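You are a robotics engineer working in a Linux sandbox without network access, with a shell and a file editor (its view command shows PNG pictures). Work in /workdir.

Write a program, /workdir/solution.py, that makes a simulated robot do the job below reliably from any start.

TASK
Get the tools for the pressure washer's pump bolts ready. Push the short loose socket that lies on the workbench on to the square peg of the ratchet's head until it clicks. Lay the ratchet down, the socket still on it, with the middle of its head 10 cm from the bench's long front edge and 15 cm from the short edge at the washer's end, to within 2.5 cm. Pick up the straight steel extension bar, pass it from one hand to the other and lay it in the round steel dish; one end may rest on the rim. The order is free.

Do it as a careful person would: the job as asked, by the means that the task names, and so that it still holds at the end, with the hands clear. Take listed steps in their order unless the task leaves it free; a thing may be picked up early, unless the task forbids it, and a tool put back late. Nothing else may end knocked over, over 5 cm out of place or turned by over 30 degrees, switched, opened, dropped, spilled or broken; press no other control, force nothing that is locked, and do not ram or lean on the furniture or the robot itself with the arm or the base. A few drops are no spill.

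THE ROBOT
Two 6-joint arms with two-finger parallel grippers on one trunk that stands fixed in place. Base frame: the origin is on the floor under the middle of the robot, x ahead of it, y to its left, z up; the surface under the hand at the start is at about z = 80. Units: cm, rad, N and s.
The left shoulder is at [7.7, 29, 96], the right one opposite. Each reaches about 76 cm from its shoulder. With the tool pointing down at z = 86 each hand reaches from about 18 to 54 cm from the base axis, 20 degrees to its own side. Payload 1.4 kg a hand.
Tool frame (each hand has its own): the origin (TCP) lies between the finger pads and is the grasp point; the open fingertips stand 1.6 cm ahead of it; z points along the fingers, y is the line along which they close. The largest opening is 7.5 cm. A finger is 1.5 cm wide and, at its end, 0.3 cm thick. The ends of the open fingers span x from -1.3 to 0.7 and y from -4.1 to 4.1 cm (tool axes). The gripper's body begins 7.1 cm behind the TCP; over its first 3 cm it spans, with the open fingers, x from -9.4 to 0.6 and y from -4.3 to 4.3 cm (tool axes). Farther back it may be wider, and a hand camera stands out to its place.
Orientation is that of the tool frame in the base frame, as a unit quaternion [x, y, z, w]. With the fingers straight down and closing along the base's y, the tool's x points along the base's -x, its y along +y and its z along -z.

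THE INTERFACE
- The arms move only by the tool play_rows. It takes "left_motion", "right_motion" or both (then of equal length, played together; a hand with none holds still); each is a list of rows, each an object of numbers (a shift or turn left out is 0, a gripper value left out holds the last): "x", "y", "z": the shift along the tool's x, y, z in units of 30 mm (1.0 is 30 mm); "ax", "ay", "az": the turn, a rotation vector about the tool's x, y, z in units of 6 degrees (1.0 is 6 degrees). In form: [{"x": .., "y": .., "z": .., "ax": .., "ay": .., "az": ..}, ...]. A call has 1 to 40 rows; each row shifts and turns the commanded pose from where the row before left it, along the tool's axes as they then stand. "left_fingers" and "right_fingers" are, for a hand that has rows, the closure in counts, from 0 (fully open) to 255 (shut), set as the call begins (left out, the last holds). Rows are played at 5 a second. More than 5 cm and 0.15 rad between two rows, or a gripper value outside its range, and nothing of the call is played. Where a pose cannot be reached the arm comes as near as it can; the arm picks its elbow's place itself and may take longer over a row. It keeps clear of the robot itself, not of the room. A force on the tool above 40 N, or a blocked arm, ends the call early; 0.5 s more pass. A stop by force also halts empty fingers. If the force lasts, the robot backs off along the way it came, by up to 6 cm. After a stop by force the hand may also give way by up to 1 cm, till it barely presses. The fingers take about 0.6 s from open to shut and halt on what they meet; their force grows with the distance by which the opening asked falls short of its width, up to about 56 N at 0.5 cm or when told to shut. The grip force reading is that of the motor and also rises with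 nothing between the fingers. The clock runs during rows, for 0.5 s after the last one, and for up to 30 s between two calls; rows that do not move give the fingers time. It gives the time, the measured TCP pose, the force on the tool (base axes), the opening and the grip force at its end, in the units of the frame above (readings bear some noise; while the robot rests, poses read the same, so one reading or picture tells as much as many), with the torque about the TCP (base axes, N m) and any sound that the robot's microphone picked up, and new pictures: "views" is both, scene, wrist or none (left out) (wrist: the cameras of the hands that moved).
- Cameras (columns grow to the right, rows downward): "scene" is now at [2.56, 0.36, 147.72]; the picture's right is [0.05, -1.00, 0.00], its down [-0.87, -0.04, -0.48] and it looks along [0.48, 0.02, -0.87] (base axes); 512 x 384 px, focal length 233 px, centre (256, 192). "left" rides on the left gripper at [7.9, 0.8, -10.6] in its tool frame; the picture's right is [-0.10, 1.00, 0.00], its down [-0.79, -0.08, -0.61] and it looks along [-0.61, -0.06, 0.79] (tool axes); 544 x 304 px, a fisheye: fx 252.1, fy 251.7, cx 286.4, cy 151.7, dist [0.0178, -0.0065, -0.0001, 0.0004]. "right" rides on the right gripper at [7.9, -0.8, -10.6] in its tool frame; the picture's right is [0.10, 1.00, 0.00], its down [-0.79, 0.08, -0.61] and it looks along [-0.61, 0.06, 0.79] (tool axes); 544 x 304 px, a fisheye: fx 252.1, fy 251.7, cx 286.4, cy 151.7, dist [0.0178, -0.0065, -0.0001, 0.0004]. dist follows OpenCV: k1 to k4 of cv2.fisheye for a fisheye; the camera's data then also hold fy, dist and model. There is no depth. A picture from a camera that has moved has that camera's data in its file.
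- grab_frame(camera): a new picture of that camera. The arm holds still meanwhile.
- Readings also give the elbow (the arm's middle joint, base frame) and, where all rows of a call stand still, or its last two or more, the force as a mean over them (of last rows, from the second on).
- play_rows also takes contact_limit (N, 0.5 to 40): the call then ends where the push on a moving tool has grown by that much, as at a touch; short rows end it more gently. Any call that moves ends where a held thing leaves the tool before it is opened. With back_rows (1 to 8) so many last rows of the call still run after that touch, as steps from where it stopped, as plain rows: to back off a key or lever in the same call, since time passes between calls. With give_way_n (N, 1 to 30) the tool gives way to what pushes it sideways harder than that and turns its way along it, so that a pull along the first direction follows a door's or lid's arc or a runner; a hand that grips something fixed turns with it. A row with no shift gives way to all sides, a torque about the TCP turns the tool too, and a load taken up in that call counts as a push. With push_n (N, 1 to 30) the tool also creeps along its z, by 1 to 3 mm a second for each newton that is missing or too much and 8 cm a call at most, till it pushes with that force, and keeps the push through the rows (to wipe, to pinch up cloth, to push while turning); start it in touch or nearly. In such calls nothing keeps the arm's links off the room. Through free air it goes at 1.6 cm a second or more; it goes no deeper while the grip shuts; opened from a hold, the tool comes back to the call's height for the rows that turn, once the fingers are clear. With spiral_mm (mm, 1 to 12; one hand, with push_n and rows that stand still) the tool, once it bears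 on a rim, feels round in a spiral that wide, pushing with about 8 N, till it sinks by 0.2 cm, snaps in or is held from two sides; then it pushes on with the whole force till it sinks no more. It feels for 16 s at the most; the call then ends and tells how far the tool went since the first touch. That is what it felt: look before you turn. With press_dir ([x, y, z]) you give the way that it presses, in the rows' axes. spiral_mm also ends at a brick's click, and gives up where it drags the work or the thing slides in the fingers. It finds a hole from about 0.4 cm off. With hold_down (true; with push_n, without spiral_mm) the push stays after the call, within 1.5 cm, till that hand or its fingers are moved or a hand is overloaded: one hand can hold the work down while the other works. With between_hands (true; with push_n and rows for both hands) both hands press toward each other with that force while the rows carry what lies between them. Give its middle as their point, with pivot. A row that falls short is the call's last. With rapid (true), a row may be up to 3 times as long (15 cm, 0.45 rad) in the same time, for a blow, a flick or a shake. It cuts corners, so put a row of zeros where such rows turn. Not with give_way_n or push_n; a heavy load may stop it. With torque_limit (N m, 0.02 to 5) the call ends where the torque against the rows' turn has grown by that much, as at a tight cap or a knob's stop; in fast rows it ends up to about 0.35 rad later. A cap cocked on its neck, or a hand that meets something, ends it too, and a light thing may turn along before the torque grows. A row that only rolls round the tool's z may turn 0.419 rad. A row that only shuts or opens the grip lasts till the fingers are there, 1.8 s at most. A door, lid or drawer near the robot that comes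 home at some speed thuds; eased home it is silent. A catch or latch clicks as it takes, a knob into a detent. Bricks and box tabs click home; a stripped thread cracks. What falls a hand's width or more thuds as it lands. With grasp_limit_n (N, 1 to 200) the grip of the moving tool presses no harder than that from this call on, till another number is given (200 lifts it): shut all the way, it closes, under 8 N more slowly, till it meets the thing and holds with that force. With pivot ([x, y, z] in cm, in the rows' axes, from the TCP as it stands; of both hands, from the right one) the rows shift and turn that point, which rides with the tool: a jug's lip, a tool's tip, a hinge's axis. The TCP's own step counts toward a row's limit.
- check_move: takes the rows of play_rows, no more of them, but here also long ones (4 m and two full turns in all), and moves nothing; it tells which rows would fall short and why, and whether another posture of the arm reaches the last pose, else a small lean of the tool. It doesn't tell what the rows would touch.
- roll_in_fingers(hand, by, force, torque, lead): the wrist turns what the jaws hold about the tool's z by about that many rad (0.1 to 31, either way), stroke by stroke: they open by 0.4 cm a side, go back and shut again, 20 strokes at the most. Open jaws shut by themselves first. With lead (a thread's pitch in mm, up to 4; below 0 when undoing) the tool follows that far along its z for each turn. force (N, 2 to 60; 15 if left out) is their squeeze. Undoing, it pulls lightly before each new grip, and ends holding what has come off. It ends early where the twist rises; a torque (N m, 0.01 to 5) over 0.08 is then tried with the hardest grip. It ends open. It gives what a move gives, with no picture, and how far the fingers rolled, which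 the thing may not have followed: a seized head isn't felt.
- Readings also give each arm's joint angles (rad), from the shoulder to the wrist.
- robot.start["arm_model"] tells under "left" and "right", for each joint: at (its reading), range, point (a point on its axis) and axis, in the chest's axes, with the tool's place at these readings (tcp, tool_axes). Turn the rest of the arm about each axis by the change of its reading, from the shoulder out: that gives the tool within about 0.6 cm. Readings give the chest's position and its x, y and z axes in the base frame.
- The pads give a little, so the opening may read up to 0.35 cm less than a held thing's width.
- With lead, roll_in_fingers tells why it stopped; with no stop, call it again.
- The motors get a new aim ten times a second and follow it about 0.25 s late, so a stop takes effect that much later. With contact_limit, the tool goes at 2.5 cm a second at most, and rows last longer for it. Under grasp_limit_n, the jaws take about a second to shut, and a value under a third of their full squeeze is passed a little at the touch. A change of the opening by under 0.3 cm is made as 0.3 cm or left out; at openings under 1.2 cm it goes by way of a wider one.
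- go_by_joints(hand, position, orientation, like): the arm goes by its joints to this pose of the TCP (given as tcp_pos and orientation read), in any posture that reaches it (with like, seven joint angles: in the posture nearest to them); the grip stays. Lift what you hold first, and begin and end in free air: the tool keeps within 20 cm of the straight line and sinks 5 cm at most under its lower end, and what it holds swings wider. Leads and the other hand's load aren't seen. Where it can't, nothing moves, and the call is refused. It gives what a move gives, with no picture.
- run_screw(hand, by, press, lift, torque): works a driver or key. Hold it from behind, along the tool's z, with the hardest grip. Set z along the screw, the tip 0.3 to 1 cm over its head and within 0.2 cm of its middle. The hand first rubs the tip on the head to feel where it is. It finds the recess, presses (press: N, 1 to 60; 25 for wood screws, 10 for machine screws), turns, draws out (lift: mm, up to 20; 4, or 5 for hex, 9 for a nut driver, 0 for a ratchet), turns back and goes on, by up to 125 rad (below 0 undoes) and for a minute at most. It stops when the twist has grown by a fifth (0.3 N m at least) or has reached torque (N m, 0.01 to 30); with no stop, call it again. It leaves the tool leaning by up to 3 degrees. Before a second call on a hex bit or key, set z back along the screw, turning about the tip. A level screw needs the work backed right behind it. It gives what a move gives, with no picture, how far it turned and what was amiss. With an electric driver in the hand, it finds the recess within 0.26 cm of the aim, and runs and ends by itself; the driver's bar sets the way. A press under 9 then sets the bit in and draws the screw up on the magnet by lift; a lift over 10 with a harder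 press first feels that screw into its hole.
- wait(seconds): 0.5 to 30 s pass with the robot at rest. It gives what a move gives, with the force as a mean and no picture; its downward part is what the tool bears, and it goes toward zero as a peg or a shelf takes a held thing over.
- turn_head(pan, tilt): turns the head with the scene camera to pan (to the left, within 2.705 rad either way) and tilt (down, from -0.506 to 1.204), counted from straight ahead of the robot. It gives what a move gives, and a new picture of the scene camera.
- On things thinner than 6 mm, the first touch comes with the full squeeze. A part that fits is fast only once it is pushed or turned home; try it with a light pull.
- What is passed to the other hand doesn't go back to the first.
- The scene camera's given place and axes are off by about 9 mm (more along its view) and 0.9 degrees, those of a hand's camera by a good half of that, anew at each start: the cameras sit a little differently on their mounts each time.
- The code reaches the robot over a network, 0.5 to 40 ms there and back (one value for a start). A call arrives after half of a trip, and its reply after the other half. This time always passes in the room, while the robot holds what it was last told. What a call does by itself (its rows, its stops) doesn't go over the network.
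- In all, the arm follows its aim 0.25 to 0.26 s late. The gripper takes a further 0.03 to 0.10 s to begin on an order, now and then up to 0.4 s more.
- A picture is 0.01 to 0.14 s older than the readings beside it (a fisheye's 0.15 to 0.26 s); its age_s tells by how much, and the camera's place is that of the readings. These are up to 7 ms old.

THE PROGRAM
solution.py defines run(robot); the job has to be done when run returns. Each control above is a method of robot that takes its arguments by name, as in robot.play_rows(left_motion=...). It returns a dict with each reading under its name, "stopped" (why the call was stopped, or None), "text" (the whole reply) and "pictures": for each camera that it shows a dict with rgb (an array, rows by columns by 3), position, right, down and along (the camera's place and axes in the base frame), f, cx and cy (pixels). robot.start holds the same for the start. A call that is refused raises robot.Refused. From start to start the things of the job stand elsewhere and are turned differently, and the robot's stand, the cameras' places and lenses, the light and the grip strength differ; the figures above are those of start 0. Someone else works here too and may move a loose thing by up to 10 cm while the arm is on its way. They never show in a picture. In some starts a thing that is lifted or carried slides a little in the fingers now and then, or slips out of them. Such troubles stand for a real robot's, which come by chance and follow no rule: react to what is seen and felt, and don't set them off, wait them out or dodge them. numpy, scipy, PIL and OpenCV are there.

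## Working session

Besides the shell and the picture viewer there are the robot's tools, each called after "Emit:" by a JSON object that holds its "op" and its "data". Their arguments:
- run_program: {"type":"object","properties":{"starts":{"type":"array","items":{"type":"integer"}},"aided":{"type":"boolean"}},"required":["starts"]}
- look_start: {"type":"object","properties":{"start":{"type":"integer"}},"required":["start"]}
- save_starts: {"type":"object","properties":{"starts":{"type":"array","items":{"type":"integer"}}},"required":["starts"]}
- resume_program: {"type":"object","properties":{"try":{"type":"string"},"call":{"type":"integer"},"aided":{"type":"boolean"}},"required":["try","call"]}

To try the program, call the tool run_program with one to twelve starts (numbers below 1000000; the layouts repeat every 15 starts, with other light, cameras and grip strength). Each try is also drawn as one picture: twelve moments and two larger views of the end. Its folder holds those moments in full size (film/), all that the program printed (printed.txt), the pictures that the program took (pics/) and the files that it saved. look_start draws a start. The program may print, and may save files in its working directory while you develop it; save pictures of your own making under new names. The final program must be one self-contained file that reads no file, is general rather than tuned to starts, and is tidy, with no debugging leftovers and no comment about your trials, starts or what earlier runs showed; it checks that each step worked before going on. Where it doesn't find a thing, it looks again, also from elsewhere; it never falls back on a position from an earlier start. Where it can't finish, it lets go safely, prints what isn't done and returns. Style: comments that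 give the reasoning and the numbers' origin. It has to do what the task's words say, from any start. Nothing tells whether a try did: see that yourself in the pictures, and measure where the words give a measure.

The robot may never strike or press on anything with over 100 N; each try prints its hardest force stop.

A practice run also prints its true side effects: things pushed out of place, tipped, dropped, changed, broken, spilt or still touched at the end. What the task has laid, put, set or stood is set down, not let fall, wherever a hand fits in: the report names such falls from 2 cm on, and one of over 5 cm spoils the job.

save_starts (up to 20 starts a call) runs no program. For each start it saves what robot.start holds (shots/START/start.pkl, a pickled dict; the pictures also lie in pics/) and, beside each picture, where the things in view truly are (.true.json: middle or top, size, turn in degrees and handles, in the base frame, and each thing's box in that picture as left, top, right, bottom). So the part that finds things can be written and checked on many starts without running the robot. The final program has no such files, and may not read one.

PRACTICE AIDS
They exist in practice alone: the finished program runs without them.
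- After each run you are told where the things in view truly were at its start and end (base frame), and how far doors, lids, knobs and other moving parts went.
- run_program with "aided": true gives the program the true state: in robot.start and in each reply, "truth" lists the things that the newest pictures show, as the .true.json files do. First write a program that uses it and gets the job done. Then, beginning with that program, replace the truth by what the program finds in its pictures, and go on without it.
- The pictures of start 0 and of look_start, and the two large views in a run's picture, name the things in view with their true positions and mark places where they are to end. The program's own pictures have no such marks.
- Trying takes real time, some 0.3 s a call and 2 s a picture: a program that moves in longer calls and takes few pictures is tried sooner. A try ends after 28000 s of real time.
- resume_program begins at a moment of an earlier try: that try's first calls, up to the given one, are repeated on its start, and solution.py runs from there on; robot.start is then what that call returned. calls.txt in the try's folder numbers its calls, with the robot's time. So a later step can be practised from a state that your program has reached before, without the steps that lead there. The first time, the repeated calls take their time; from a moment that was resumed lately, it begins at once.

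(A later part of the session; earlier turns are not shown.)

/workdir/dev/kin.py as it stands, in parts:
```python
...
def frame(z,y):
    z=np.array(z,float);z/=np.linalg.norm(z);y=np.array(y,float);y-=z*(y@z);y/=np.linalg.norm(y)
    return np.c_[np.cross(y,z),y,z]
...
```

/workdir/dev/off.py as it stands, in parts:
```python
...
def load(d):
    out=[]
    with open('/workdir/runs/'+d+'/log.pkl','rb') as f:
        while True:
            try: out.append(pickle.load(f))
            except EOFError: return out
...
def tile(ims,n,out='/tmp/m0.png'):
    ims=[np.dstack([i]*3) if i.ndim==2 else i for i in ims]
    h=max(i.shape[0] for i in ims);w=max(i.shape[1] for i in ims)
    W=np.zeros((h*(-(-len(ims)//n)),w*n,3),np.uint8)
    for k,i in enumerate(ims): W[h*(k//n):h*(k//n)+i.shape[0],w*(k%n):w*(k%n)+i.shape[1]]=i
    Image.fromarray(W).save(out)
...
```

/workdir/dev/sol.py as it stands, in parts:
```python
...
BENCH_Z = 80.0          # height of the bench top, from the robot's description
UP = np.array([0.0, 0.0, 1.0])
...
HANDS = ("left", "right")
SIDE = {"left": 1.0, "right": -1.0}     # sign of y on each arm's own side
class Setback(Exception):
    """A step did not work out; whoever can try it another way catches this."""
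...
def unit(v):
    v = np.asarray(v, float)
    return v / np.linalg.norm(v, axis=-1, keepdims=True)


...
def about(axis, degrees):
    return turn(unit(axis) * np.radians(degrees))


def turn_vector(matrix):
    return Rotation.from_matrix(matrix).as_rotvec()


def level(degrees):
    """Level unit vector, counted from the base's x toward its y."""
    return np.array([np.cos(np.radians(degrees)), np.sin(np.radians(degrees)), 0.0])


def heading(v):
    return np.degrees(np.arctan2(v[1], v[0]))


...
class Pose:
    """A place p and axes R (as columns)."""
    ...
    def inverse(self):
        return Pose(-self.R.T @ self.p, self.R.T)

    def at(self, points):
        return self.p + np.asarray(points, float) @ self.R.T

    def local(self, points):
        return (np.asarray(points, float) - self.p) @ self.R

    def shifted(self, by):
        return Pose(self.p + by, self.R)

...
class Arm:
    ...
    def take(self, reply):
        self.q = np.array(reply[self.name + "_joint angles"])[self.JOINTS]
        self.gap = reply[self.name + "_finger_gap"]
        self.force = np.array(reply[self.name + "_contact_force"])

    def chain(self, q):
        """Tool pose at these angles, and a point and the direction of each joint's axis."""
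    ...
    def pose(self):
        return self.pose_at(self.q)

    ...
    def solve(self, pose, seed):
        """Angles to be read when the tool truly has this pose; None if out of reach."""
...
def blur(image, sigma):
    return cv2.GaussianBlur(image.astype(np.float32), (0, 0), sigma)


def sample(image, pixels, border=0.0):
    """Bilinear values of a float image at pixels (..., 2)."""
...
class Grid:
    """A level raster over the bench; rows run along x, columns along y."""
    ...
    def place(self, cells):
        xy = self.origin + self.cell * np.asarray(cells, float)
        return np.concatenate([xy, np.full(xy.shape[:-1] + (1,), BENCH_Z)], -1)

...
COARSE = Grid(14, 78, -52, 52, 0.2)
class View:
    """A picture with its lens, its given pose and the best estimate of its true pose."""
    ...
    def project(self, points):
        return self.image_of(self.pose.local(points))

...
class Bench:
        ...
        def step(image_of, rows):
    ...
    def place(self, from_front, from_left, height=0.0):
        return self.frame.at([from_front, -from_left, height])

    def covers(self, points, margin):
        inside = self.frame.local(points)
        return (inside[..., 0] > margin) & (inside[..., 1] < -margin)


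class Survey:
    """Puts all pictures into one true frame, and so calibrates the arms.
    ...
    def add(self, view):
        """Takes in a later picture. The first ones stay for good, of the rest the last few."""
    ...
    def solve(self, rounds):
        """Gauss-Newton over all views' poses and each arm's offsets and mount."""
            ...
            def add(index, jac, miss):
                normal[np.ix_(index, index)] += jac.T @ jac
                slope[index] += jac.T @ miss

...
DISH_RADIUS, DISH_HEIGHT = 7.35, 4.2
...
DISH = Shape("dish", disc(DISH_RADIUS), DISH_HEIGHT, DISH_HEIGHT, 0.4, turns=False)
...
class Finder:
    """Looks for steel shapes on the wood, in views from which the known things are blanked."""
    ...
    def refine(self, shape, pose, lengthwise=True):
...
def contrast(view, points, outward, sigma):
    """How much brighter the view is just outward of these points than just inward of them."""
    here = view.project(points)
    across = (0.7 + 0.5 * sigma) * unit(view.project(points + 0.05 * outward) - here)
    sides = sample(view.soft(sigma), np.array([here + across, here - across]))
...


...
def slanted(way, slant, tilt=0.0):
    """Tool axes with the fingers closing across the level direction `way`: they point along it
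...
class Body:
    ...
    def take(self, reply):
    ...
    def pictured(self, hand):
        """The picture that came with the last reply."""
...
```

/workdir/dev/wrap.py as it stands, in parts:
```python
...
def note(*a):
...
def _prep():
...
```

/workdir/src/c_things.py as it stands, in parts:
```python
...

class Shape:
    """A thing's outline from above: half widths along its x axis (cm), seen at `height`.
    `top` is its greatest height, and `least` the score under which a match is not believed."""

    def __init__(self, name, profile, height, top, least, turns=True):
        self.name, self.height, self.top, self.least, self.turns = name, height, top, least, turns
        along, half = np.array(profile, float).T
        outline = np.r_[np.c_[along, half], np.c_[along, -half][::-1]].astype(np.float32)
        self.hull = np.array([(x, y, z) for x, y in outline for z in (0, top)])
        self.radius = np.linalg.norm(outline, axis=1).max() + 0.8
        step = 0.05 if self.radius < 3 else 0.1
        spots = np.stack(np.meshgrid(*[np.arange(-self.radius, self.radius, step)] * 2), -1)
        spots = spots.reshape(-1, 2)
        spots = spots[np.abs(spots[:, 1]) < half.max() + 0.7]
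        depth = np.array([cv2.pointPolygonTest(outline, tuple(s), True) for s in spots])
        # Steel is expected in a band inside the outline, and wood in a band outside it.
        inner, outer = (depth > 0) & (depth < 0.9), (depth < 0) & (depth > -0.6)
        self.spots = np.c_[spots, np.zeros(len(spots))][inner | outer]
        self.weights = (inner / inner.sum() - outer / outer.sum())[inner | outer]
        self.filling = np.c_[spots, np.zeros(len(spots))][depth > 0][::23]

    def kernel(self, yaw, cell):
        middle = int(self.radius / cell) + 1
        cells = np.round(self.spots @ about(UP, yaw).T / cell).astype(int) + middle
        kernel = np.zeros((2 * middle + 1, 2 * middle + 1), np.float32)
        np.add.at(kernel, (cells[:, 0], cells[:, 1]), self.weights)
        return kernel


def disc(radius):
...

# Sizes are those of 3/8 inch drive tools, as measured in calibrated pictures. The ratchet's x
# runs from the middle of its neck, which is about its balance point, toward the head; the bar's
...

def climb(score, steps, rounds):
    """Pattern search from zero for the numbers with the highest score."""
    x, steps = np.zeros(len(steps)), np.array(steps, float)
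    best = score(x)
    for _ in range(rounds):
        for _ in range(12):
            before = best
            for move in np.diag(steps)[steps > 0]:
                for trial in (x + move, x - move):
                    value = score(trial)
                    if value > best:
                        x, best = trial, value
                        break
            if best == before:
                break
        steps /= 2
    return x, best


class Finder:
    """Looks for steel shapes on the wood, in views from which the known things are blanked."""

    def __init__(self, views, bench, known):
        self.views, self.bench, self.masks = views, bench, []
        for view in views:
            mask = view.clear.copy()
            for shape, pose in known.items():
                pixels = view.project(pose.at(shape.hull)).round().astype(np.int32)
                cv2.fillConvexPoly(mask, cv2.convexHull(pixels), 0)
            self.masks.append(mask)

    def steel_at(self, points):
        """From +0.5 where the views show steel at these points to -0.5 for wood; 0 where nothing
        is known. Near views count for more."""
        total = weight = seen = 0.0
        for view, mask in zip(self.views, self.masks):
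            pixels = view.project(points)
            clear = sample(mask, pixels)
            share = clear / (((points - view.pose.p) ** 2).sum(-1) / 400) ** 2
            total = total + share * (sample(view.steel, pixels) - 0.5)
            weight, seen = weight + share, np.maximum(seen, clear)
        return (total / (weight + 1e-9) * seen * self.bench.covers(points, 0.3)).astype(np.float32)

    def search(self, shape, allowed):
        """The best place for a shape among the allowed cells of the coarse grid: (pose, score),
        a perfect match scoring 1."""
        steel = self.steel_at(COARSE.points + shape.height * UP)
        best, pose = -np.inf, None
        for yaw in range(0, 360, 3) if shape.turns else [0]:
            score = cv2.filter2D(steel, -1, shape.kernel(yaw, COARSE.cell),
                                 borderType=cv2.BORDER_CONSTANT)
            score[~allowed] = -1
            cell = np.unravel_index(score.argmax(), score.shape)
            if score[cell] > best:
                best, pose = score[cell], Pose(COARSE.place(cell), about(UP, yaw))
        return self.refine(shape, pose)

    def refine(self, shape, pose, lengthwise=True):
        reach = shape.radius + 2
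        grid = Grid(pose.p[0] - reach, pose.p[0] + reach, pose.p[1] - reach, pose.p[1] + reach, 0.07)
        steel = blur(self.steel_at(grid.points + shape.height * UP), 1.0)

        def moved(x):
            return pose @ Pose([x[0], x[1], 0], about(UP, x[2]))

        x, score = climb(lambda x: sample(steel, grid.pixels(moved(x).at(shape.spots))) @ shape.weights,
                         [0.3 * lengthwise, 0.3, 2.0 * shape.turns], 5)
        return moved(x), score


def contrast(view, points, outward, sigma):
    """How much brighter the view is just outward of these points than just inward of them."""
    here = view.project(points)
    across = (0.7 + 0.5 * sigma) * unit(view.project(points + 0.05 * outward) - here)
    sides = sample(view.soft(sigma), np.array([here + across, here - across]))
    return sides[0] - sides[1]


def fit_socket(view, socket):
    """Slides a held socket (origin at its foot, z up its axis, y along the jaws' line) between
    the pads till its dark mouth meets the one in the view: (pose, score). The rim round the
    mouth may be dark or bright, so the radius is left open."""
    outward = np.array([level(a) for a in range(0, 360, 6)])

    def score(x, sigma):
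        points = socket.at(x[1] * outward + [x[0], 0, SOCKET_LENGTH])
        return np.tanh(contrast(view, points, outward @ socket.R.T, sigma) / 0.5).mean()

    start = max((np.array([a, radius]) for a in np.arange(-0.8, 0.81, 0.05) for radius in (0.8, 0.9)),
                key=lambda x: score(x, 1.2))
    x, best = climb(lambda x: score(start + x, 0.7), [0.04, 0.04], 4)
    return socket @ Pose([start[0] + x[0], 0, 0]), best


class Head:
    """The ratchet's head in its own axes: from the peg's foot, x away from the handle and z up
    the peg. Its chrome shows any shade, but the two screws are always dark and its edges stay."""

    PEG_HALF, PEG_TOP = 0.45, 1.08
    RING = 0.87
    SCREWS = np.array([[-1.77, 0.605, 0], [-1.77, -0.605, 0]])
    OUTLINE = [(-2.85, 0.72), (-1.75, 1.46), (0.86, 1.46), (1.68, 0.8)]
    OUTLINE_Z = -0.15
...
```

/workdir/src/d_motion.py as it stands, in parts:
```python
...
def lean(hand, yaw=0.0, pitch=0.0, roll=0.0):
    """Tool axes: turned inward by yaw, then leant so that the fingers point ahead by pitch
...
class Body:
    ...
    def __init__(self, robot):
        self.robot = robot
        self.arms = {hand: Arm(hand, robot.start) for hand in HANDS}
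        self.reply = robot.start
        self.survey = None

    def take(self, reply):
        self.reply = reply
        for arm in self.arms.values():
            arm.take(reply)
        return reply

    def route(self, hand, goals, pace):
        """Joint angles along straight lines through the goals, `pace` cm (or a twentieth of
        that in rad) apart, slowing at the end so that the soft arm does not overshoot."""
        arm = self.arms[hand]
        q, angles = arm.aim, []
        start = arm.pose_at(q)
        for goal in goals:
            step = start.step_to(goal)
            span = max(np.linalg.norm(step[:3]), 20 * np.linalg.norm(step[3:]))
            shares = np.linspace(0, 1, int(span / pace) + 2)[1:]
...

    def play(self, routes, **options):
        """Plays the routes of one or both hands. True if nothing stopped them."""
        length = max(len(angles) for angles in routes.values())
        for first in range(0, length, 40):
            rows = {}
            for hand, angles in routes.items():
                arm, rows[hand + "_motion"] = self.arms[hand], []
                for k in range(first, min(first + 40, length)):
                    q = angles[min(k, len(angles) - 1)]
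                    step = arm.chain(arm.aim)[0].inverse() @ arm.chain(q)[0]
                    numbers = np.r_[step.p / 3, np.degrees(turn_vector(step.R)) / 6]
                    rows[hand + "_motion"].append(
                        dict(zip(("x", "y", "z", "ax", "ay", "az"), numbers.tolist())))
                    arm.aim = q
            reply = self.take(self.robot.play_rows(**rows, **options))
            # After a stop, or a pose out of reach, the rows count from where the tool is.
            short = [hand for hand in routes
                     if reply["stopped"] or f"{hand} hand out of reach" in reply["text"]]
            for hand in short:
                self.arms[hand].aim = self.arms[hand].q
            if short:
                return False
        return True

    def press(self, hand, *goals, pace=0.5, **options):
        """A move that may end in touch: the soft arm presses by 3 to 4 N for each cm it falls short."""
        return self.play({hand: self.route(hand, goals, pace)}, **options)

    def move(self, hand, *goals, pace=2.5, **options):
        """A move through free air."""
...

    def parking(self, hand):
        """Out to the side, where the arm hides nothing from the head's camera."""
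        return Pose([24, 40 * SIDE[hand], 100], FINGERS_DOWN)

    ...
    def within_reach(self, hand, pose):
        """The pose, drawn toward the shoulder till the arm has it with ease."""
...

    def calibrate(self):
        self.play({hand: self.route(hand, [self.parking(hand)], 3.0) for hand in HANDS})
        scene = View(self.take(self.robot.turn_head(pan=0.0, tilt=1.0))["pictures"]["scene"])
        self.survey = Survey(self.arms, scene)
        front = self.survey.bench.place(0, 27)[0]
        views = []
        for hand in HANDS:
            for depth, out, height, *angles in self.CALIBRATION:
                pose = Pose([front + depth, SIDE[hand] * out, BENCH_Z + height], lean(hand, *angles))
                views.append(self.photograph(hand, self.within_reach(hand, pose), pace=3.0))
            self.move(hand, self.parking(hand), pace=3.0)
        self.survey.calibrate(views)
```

```bash
cd /workdir && cat runs/030_start110/dev.txt | cut -c1-700; cat runs/030_start110/calls.txt | tail -8
```

```text
0 30 no
0 40 no
0 50 no
0 60 [ 19.22 -23.13  78.88] {'stopped': None, 'text': "left hand would fall short: row 2 (row 2: the arm would meet the robot's body; short by 7.4 cm and 0.0 rad; no clear posture reaches the last pose from here; it does with the tool turned by [-0.105, -0.192, -0.14] rad about the base axes)", 'left hand would fall short': "row 2 (row 2: the arm would meet the robot's body; short by 7.4 cm and 0.0 rad; no clear posture reaches the last pose from here; it does with the tool turned by [-0.105, -0.192, -0.14] rad about the base axes)", 'truth': [{'name': 'ratchet', 'centre': [38.3, 13.1, 81.6], 'size': [19.8, 3.3, 2.9], 'yaw': -62.0, 'tilt': 23, 'foot_top_z': [79.4, 83.7]}, {'name': 'extension
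10 50 [ 19.56 -20.66  81.35] {'stopped': None, 'text': "left hand would fall short: row 2 (row 2: the arm would meet the robot's body; short by 4.6 cm and 0.0 rad; no clear posture reaches the last pose from here; it does with the tool turned by [-0.175, 0.017, -0.192] rad about the base axes)", 'left hand would fall short': "row 2 (row 2: the arm would meet the robot's body; short by 4.6 cm and 0.0 rad; no clear posture reaches the last pose from here; it does with the tool turned by [-0.175, 0.017, -0.192] rad about the base axes)", 'truth': [{'name': 'ratchet', 'centre': [38.3, 13.1, 81.6], 'size': [19.8, 3.3, 2.9], 'yaw': -62.0, 'tilt': 23, 'foot_top_z': [79.4, 83.7]}, {'name': 'extensio
10 60 [ 19.44 -20.64  78.88] {'stopped': None, 'text': "left hand would fall short: row 2 (row 2: the arm would meet the robot's body; short by 7.5 cm and 0.0 rad; no clear posture reaches the last pose from here; it does with the tool turned by [-0.052, -0.262, 0.017] rad about the base axes)", 'left hand would fall short': "row 2 (row 2: the arm would meet the robot's body; short by 7.5 cm and 0.0 rad; no clear posture reaches the last pose from here; it does with the tool turned by [-0.052, -0.262, 0.017] rad about the base axes)", 'truth': [{'name': 'ratchet', 'centre': [38.3, 13.1, 81.6], 'size': [19.8, 3.3, 2.9], 'yaw': -62.0, 'tilt': 23, 'foot_top_z': [79.4, 83.7]}, {'name': 'extensio
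20 50 [ 20.2  -18.26  81.35] {'stopped': None, 'text': "left hand would fall short: row 2 (row 2: the arm would meet the robot's body; short by 4.5 cm and 0.0 rad; no clear posture reaches the last pose from here; it does with the tool turned by [-0.157, 0.052, -0.209] rad about the base axes)", 'left hand would fall short': "row 2 (row 2: the arm would meet the robot's body; short by 4.5 cm and 0.0 rad; no clear posture reaches the last pose from here; it does with the tool turned by [-0.157, 0.052, -0.209] rad about the base axes)", 'truth': [{'name': 'ratchet', 'centre': [38.3, 13.1, 81.6], 'size': [19.8, 3.3, 2.9], 'yaw': -62.0, 'tilt': 23, 'foot_top_z': [79.4, 83.7]}, {'name': 'extensio
20 60 [ 20.09 -18.22  78.88] {'stopped': None, 'text': "left hand would fall short: row 2 (row 2: the arm would meet the robot's body; short by 7.3 cm and 0.0 rad; no clear posture reaches the last pose from here; it does with the tool turned by [-0.122, 0.035, -0.227] rad about the base axes)", 'left hand would fall short': "row 2 (row 2: the arm would meet the robot's body; short by 7.3 cm and 0.0 rad; no clear posture reaches the last pose from here; it does with the tool turned by [-0.122, 0.035, -0.227] rad about the base axes)", 'truth': [{'name': 'ratchet', 'centre': [38.3, 13.1, 81.6], 'size': [19.8, 3.3, 2.9], 'yaw': -62.0, 'tilt': 23, 'foot_top_z': [79.4, 83.7]}, {'name': 'extensio
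0 70 [ 19.53 -23.13  76.41] {'stopped': None, 'text': "left hand would fall short: row 1, 2 (row 1: the arm would meet the robot's body; short by 4.3 cm and 0.105 rad; another posture of the arm reaches the last pose)", 'left hand would fall short': "row 1, 2 (row 1: the arm would meet the robot's body; short by 4.3 cm and 0.105 rad; another posture of the arm reaches the last pose)", 'truth': [{'name': 'ratchet', 'centre': [38.3, 13.1, 81.6], 'size': [19.8, 3.3, 2.9], 'yaw': -62.0, 'tilt': 23, 'foot_top_z': [79.4, 83.7]}, {'name': 'extension bar', 'centre': [36.8, -23.8, 80.7], 'size': [1.8, 1.7, 15.0], 'yaw': -91.0, 'tilt': 91, 'foot_top_z': [79.4, 82.1]}, {'name': 'steel parts dish', 'cen
calls 105 real time 3 cpu 1
104 236.9 s play_rows
105 240.3 s play_rows
106 241.4 s check_move
107 241.4 s check_move
108 241.4 s check_move
109 241.4 s check_move
110 241.4 s check_move
111 241.4 s check_move
```

```bash
cd /workdir && cat > dev/snippet.py <<'E'
arm=job.arms['left']; R=job.body.robot
def ok(g):
    rows=[]; last=arm.chain(arm.aim)[0]; q=arm.aim
    for p in (g.shifted(10*UP),g):
        q=arm.solve(p,q)
        if q is None: return '?'
        now=arm.chain(q)[0]; step=last.inverse()@now; last=now
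        rows.append(dict(zip(("x","y","z","ax","ay","az"),np.r_[step.p/3,np.degrees(turn_vector(step.R))/6].tolist())))
    r=R.r.check_move(left_motion=rows)
    global seen
    if 'short' not in r['text']: seen=r['text']
    return '#' if 'short' in r['text'] else '.'
for askew,slant in ((20,40),(20,60),(35,50)):
    axes=slanted(level(-askew),slant); print(askew,slant,'camera x 18..28')
    for z in (87,86,85,84,83,82,80,78):
        print(z,''.join(ok(Pose(np.array([x,-12,z])-axes@[7.9,0,-10.6],axes)) for x in range(18,29)))
print(seen)
E

```

```text
(no output)
```

Emit:
{"op": "resume_program", "data": {"try": "029_start110", "call": 105, "aided": true}}

```text
start 110: the program ran to its end; ended at 245 s after 264 calls; force stops 0; side effects: none; picture: runs/031_start110/film.png
truly, at the start (base frame, cm): ratchet middle [46.3, 4.4, 81.6], turned -90.0 degrees; workbench top [73.2, -52.4, 80.0], turned -90.0 degrees; extension bar middle [36.8, -23.8, 80.7], turned -91.0 degrees; steel parts dish middle [54.0, -22.0, 82.1], turned -90.0 degrees; socket middle [40.0, -5.0, 81.3], turned -90.0 degrees; right washer wheel middle [73.5, -21.4, 95.3], turned to 0.0 degrees (shut 0.0, open 360.0)
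truly, at the end (base frame, cm): ratchet middle [38.3, 13.1, 81.6], turned -62.0 degrees; workbench top [73.2, -52.4, 80.0], turned -90.0 degrees; extension bar middle [36.8, -23.8, 80.7], turned -91.0 degrees; steel parts dish middle [54.0, -22.0, 82.1], turned -90.0 degrees; socket middle [41.5, 5.7, 83.3], turned -61.0 degrees; pump bolt middle [69.5, 8.8, 80.6], turned -138.0 degrees
truly, parts that move: right washer wheel turns from 0 (shut) to 360 (open) degrees: 0 at the start, 0 to 0 on the way, 0 at the end
```

```bash
cd /workdir && cat runs/031_start110/dev.txt | cut -c1-300
```

```text
20 40 camera x 18..28
87 ...........
86 ...........
85 ###........
84 ###........
83 ###........
82 ###........
80 ###........
78 ###........
20 60 camera x 18..28
87 ...........
86 ##.........
85 ###........
84 ###........
83 ###........
82 ###........
80 ###........
78 ###........
35 50 camera x 18..28
87 ...........
86 ...........
85 ##.........
84 ##.........
83 ##.........
82 ##.........
80 ##.........
78 ##.........
every row is in reach
calls 105 real time 53 cpu 3
```

```bash
cd /workdir && cat >> dev/off.py <<'E'
import glob, wrap
def ck(run,name,k=0):
    fs=sorted(glob.glob(f'/workdir/runs/{run}/ck_*_{name}.pkl'),key=lambda f:int(f.split('ck_')[1].split('_')[0])); n=int(fs[k].split('ck_')[1].split('_')[0])
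    import gzip; wrap._prep()
    with gzip.open(fs[k],'rb') as f: job,n,T=pickle.load(f)
    return job,n,T
def views_after(job,L,n,hand,add=True,upto=10**6):
    out=[]
    for i,(nm,k,r) in enumerate(L[1:],1):
        if i<=n or i>upto or 'left_tcp_pos' not in r: continue
        for a in job.arms.values(): a.take(r)
        job.body.reply=r
        if hand in r.get('pictures',{}):
            v=job.body.pictured(hand)
            if add: job.body.survey.add(v)
            out.append((i,v,{t['name']:t for t in r.get('truth',[])}))
    return out
E
cat > /tmp/a.py <<'E'
import sys; sys.path.insert(0,'/workdir/dev')
from off import *
out=[]
for run in ['029_start%d'%i for i in range(100,112) if i!=103]+['028_start44','028_start3']:
    job,n,T=ck(run,'lay_bar'); vs=views_after(job,load(run),n,'right')
    for _,v,_ in vs: v.grains={}
    out.append((run,job.bench,job.places[DISH],vs[0][1],vs[-1][1]))
pickle.dump(out,open('/tmp/dishviews.pkl','wb'))
E
python3 /tmp/a.py; cat > /tmp/b.py <<'E'
import sys; sys.path.insert(0,'/workdir/dev')
from off import *
wrap._prep()
def bar_in_dish(view,dish):
    best=(-1,None)
    shares=np.linspace(0.1,0.8,24)[:,None]
    def score(low,high):
        axis=low+shares*(high-low); across=unit(np.cross(high-low,view.pose.p-axis))
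        seen=sample(view.clear,view.project(axis))
        return min((np.tanh(np.abs(contrast(view,axis+s*0.6*across,s*across,0.7))/0.3)*seen).mean() for s in (1,-1))
    for a in np.arange(-90,90,3):
        high=dish.at(-DISH_RADIUS*level(a)+4.85*UP)
        for aside in np.arange(-3,3.1,0.25):
            low=dish.at(5*level(a)+aside*level(a+90)+1.8*UP)
            s=score(low,high)
            if s>best[0]: best=(s,(a,aside,low,high))
    return best
ims=[]
for run,bench,dish,v0,v1 in pickle.load(open('/tmp/dishviews.pkl','rb')):
    res=[]
    for v in (v0,v1):
        d,sc=Finder([v],bench,{}).refine(DISH,dish); s,(a,aside,low,high)=bar_in_dish(v,d); res+=[d.p[:2],round(float(sc),2),round(float(s),2),a,aside]
        im=v.rgb.copy(); p=v.project(np.array([low,high])).round().astype(int); cv2.line(im,tuple(p[0]),tuple(p[1]),(255,0,0))
        for t in range(0,360,10): cv2.circle(im,tuple(v.project(d.at(DISH_RADIUS*level(t)+4.2*UP)).round().astype(int)),1,(0,255,0),-1)
        ims.append(im[:210,160:410][::-1,::-1])
    print(run,*res)
tile(ims,6)
E
python3 /tmp/b.py
```

```text
029_start100 [ 54.8 -10.4] 0.43 0.26 69 1.75 [ 54.97 -10.46] 0.5 0.57 9 -0.25
029_start101 [ 53.39 -17.66] 0.52 0.23 3 1.0 [ 53.31 -17.68] 0.69 0.74 6 0.25
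029_start102 [ 49.3  -11.35] 0.45 0.3 24 2.75 [ 49.34 -11.33] 0.54 0.81 12 0.0
029_start104 [ 53.66 -17.14] 0.48 0.26 0 1.0 [ 53.62 -17.12] 0.54 0.75 6 0.0
029_start105 [ 48.58 -17.56] 0.46 0.28 0 1.0 [ 48.86 -17.56] 0.57 0.85 6 0.25
029_start106 [ 53.38 -13.52] 0.49 0.31 9 2.25 [ 53.71 -13.38] 0.59 0.66 9 0.0
029_start107 [ 52.49 -19.32] 0.47 0.26 -87 0.5 [ 52.49 -19.29] 0.6 0.84 6 0.25
029_start108 [ 59.67 -22.01] 0.47 0.38 -21 0.25 [ 59.44 -22.07] 0.58 0.7 3 0.0
029_start109 [ 53.9  -17.17] 0.47 0.18 -57 -0.5 [ 53.6  -17.19] 0.59 0.79 9 0.0
029_start110 [ 54.36 -20.95] 0.48 0.28 -9 0.5 [ 54.24 -20.84] 0.59 0.8 6 0.0
029_start111 [ 48.84 -10.69] 0.45 0.31 21 3.0 [ 49.09 -10.52] 0.59 0.82 12 0.0
028_start44 [ 53.7  -17.12] 0.47 0.21 3 0.75 [ 53.79 -17.08] 0.59 0.81 6 0.0
028_start3 [ 59.66 -22.06] 0.48 0.24 3 0.5 [ 59.55 -21.97] 0.6 0.74 9 -1.0
```

View /tmp/m0.png

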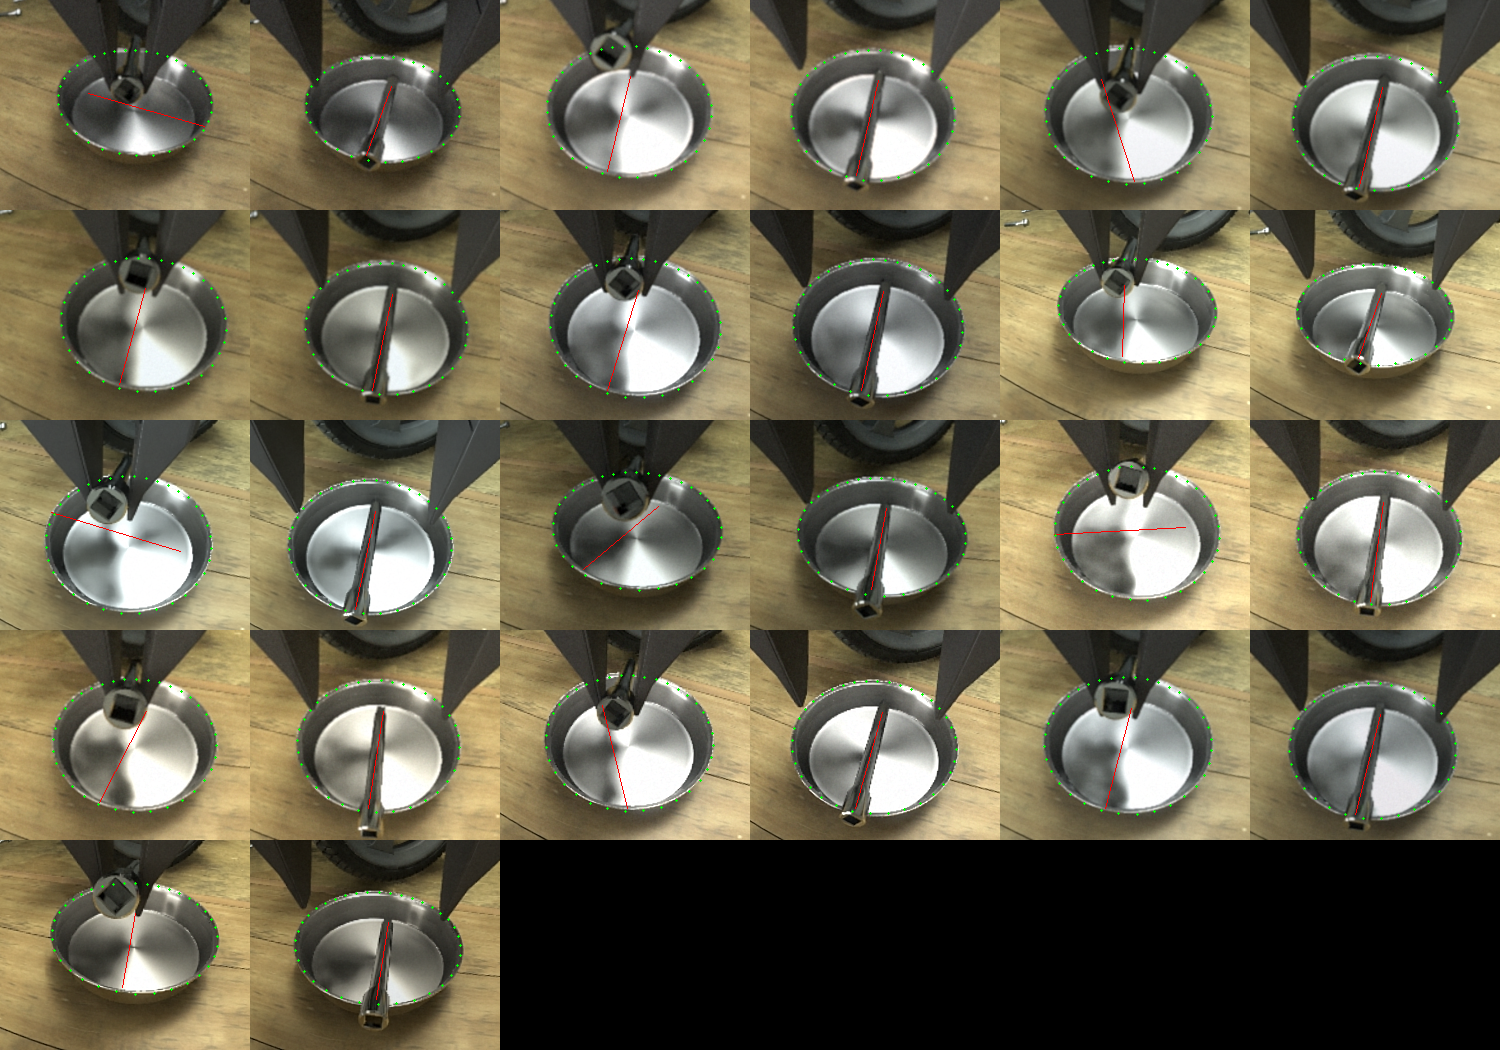

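```bash
cd /workdir && cp -r src old/src_029 && python3 - <<'E'
p='src/c_things.py'; s=open(p).read()

a=s.index('class Shape:'); b=s.index('        self.hull =')
s=s[:a]+'''class Shape:
    """A thing's outline from above: half widths along its x axis (cm), seen at `height`.
    `top` is its greatest height, `width` what the fingers meet, and `least` the score under
    which a match is not believed. A thing's frame has its origin on the bench."""

    def __init__(self, name, profile, height, top, width, least):
        self.name, self.height, self.top, self.width, self.least = name, height, top, width, least
        along, half = np.array(profile, float).T
        self.turns = along.max() > 2 * half.max()
        outline = np.r_[np.c_[along, half], np.c_[along, -half][::-1]].astype(np.float32)
'''+s[b:]

a=s.index('# Sizes are those of'); b=s.index('def climb')
s=s[:a]+'''# Sizes are those of 3/8 inch drive tools, as measured in calibrated pictures; the outlines are
# a little narrower, as the flanks mirror the wood. The ratchet's x runs from the middle of its
# neck toward the head, and its top allows for the socket; the bar's x runs from its middle
# toward the thick end.
SOCKET_LENGTH = 2.7
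NECK_TO_PEG, NECK_HEIGHT = 7.08, 1.2
BAR_LENGTH, BAR_AXIS = 15.0, 0.7
DISH_RADIUS, DISH_FLOOR, DISH_HEIGHT = 7.35, 1.2, 4.2
SOCKET = Shape("socket", disc(0.88), SOCKET_LENGTH, SOCKET_LENGTH, width=1.86, least=0.62)
DISH = Shape("dish", disc(DISH_RADIUS), DISH_HEIGHT, DISH_HEIGHT, width=None, least=0.42)
RATCHET = Shape("ratchet", [(-10.9, 0.55), (-8, 0.8), (-3.3, 0.8), (-2.2, 0.5), (3.7, 0.5),
                            (5.2, 1.5), (7.9, 1.5), (8.7, 0.9)], 1.45, 4.8, width=1.15, least=0.52)
BAR = Shape("extension bar", [(-7.5, 0.5), (4, 0.5), (5.2, 0.7), (7.5, 0.7)], 0.95, 1.7,
            width=1.25, least=0.5)


'''+s[b:]

a=s.index('class Finder:'); b=s.index('def contrast')
s=s[:a]+'''class Finder:
    """Looks for steel shapes on the wood, in views from which other things are blanked.
    Each of the `hulls` is a set of points that span such a thing."""

    def __init__(self, views, bench, hulls):
        self.views, self.bench, self.masks = views, bench, []
        for view in views:
            mask = view.clear.copy()
            for hull in hulls:
                ahead = hull[view.pose.local(hull)[:, 2] > 0]
                if len(ahead) >= 3:
                    pixels = view.project(ahead).round().astype(np.int32)
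                    cv2.fillConvexPoly(mask, cv2.convexHull(pixels), 0)
            self.masks.append(mask)

    def steel_at(self, points):
        """From +0.5 where the views show steel at these points to -0.5 for wood, 0 where nothing
        is known; and how well each point is seen. Near views count for more."""
        total = weight = seen = 0.0
        for view, mask in zip(self.views, self.masks):
            pixels = view.project(points)
            clear = sample(mask, pixels)
            share = clear / (((points - view.pose.p) ** 2).sum(-1) / 400) ** 2
            total = total + share * (sample(view.steel, pixels) - 0.5)
            weight, seen = weight + share, np.maximum(seen, clear)
        seen = (seen * self.bench.covers(points, 0.3)).astype(np.float32)
        return (total / (weight + 1e-9) * seen).astype(np.float32), seen

    def search(self, shape, allowed):
        """The best place for a shape among the allowed cells of the coarse grid: (pose, score)."""
        steel, _ = self.steel_at(COARSE.points + shape.height * UP)
        best, pose = -np.inf, None
        for yaw in range(0, 360, 3) if shape.turns else [0]:
            score = cv2.filter2D(steel, -1, shape.kernel(yaw, COARSE.cell),
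                                 borderType=cv2.BORDER_CONSTANT)
            score[~allowed] = -1
            cell = np.unravel_index(score.argmax(), score.shape)
            if score[cell] > best:
                best, pose = score[cell], Pose(COARSE.place(cell), about(UP, yaw))
        return self.refine(shape, pose)

    def refine(self, shape, pose, lengthwise=True):
        """The best place near this one, at its height: (pose, score). A perfect match scores 1,
        also if up to a quarter of it is hidden."""
        reach = shape.radius + 3
        x, y, z = pose.p
        grid = Grid(x - reach, x + reach, y - reach, y + reach, 0.07)
        steel, seen = self.steel_at(grid.points + (z - BENCH_Z + shape.height) * UP)
        steel = blur(steel, 1.0)

        def moved(by):
            return Pose(pose.at([by[0], by[1], 0]), about(UP, by[2]) @ pose.R)

        def under(image, by):
            return sample(image, grid.pixels(moved(by).at(shape.spots)))

        by, score = climb(lambda by: under(steel, by) @ shape.weights,
                          [0.3 * lengthwise, 0.3, 2.0 * shape.turns], 5)
        return moved(by), score / max(under(seen, by) @ np.abs(shape.weights) / 2, 0.75)


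'''+s[b:]

a=s.index('def fit_socket'); b=s.index('class Head')
s=s[:a]+'''def fit_socket(view, socket, sideways=False):
    """Slides a socket (origin at its foot, z up its axis) along its x, which in a hand runs
    between the pads, till its dark mouth meets the one in the view: (pose, score). The rim round
    the mouth may be dark or bright, so the radius is left open."""
    outward = np.array([level(a) for a in range(0, 360, 6)])

    def score(x, sigma):
        points = socket.at(x[2] * outward + [x[0], x[1], SOCKET_LENGTH])
        return np.tanh(contrast(view, points, outward @ socket.R.T, sigma) / 0.5).mean()

    offsets = np.arange(-0.8, 0.81, 0.1)
    start = max((np.array([a, b, 0.85]) for a in offsets for b in (offsets if sideways else [0])),
                key=lambda x: score(x, 1.2))
    x, best = climb(lambda x: score(start + x, 0.7), [0.04, 0.04 * sideways, 0.04], 4)
    return socket @ Pose([*(start + x)[:2], 0]), best


def bar_in_dish(view, dish):
    """How clearly (up to 1) a dark strip of the bar's width runs from the dish's rim down to its
    floor. The empty dish shows only soft glints, which stay under 0.3."""
    shares, best = np.linspace(0.1, 0.8, 24)[:, None], 0.0
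    for yaw in range(0, 360, 3):
        high = dish.at(-DISH_RADIUS * level(yaw) + (DISH_HEIGHT + BAR_AXIS) * UP)
        for aside in np.arange(-3, 3.1, 0.25):
            low = dish.at(5 * level(yaw) + aside * level(yaw + 90) + (DISH_FLOOR + BAR_AXIS) * UP)
            axis = low + shares * (high - low)
            across = unit(np.cross(high - low, view.pose.p - axis))
            outward = np.array([across, -across])
            flanks = np.tanh(contrast(view, axis + BAR.width / 2 * outward, outward, 0.7) / 0.3)
            best = max(best, (flanks * sample(view.clear, view.project(axis))).mean(1).min())
    return best


'''+s[b:]
open(p,'w').write(s)

p='src/d_motion.py'; s=open(p).read()
s=s.replace('''        self.survey = None

    def take(self, reply):
        self.reply = reply
        for arm in self.arms.values():
            arm.take(reply)
        return reply
''','''        self.survey = None
        self.held = {}      # hand -> (shape, its pose in the tool frame)
        self.heard = ""

    def take(self, reply):
        self.reply = reply
        self.heard += reply.get("heard", "")
        for arm in self.arms.values():
            arm.take(reply)
        return reply

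    def check_holds(self):
        """The thinnest part that is ever held, the bar's square, keeps the jaws 0.6 cm apart."""
        lost = [(hand, self.held.pop(hand)[0]) for hand in list(self.held) if self.arms[hand].gap < 0.45]
        for hand, shape in lost:
            raise Setback(f"the {shape.name} has slipped from the {hand} hand")
''')
a=s.index('    def play(self'); b=s.index('    def press(self')
s=s[:a]+'''    def rows(self, hand, angles):
        """Rows, in their units of 3 cm and 6 degrees, from the command through these angles."""
        arm = self.arms[hand]
        poses = [arm.chain(q)[0] for q in [arm.aim, *angles]]
        steps = [before.inverse() @ after for before, after in zip(poses, poses[1:])]
        return [dict(zip(("x", "y", "z", "ax", "ay", "az"),
                         np.r_[step.p / 3, np.degrees(turn_vector(step.R)) / 6].tolist()))
                for step in steps]

    def permitted(self, hand, *goals):
        """Whether the robot, which keeps clear of its own body, would follow through these goals."""
        arm = self.arms[hand]
        angles = [arm.solve(goal, arm.aim) for goal in goals]
        if any(q is None for q in angles):
            return False
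        reply = self.robot.check_move(**{hand + "_motion": self.rows(hand, angles)})
        return "fall short" not in reply["text"]

    def play(self, routes, **options):
        """Plays the routes of one or both hands. True if nothing stopped them."""
        length = max(len(angles) for angles in routes.values())
        for first in range(0, length, 40):
            parts = {hand: [angles[min(k, len(angles) - 1)] for k in range(first, min(first + 40, length))]
                     for hand, angles in routes.items()}
            rows = {hand + "_motion": self.rows(hand, part) for hand, part in parts.items()}
            reply = self.take(self.robot.play_rows(**rows, **options))
            # After a stop, or a pose out of reach, the rows count from where the tool is.
            short = [hand for hand in routes
                     if reply["stopped"] or f"{hand} hand out of reach" in reply["text"]]
            for hand, part in parts.items():
                self.arms[hand].aim = self.arms[hand].q if hand in short else part[-1]
            self.check_holds()
            if short:
                return False
        return True

'''+s[b:]
s=s.replace('''    def parking(self, hand):''','''    def overview(self):
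        """A new picture from the head, which stays as it was calibrated."""
        view = View(self.robot.grab_frame(camera="scene")["pictures"]["scene"])
        view.pose = self.survey.scene.pose
        return view

    def parking(self, hand):''')
a=s.index('    def calibrate(self)')
s=s[:a]+'''    def tour(self, hand, stations, shift, take_picture):
        """Pictures from stations like those above, shifted to give another angle each time."""
        front, views = self.survey.bench.place(0, 27)[0], []
        for depth, out, height, *angles in stations:
            pose = Pose([front + depth, SIDE[hand] * out, BENCH_Z + height], lean(hand, *angles))
            views.append(take_picture(hand, self.within_reach(hand, pose.shifted(shift)), pace=3.0))
        self.move(hand, self.parking(hand), pace=3.0)
        return views

    def calibrate(self, shift):
        for arm in self.arms.values():
            arm.offsets, arm.mount = np.zeros(6), np.zeros(6)
        self.play({hand: self.route(hand, [self.parking(hand)], 3.0) for hand in HANDS})
        reply = self.take(self.robot.turn_head(pan=shift[1] / 30, tilt=1.0))
        self.survey = Survey(self.arms, View(reply["pictures"]["scene"]))
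        tours = [self.tour(hand, self.CALIBRATION, shift, self.photograph) for hand in HANDS]
        self.survey.calibrate(tours[0] + tours[1])
        note("calibrated", [[v.tied for v in views] for views in tours], self.survey.bench.clarity)
        # Three well tied pictures fix an arm's offsets; a true edge is a step of 0.15 or more.
        if min(sum(view.tied > 40 for view in views) for views in tours) < 3:
            raise Setback("the hands' pictures do not match the head's")
        if self.survey.bench.clarity < 0.08:
            raise Setback("the bench's corner is not to be seen")
'''
open(p,'w').write(s)
E
cat > /tmp/a.py <<'E'
import sys; sys.path.insert(0,'/workdir/dev')
from off import *
for run in ['029_start%d'%i for i in range(100,112)]:
    job,n,T=ck(run,'fit_socket_on'); s=job.body.survey
    print(run,[v.tied for v in s.views[1:]],round(float(s.bench.clarity),2),round(heading(s.bench.frame.R[:,0]),1))
E
python3 /tmp/a.py
```

```text
029_start100 [66, 130, 190, 241, 323, 282, 300, 318, 301, 300, 325, 292] 0.25 2.5
029_start101 [62, 127, 186, 254, 268, 285, 257, 293, 310, 301, 320, 233] 0.2 -0.5
029_start102 [60, 132, 186, 246, 313, 275, 301, 311, 309, 294, 328, 296] 0.24 1.5
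029_start103 [53, 119, 186, 223, 274, 245, 292, 308, 315, 305, 316, 244] 0.21 -1.0
029_start104 [63, 124, 162, 245, 274, 269, 272, 281, 298, 297, 317, 240] 0.2 0.0
029_start105 [61, 120, 163, 248, 294, 248, 294, 303, 306, 321, 315, 285] 0.28 -0.5
029_start106 [62, 122, 185, 244, 273, 282, 299, 310, 305, 285, 327, 292] 0.24 -1.5
029_start107 [66, 130, 191, 258, 278, 274, 318, 311, 314, 299, 320, 177] 0.24 -2.0
029_start108 [58, 116, 162, 199, 205, 240, 264, 264, 288, 277, 303, 234] 0.3 0.0
029_start109 [59, 113, 164, 228, 280, 229, 267, 281, 299, 286, 314, 242] 0.26 0.0
029_start110 [65, 123, 191, 253, 306, 194, 291, 309, 305, 308, 310, 250] 0.24 1.5
029_start111 [60, 118, 184, 231, 296, 280, 292, 292, 284, 273, 319, 296] 0.25 2.0
```

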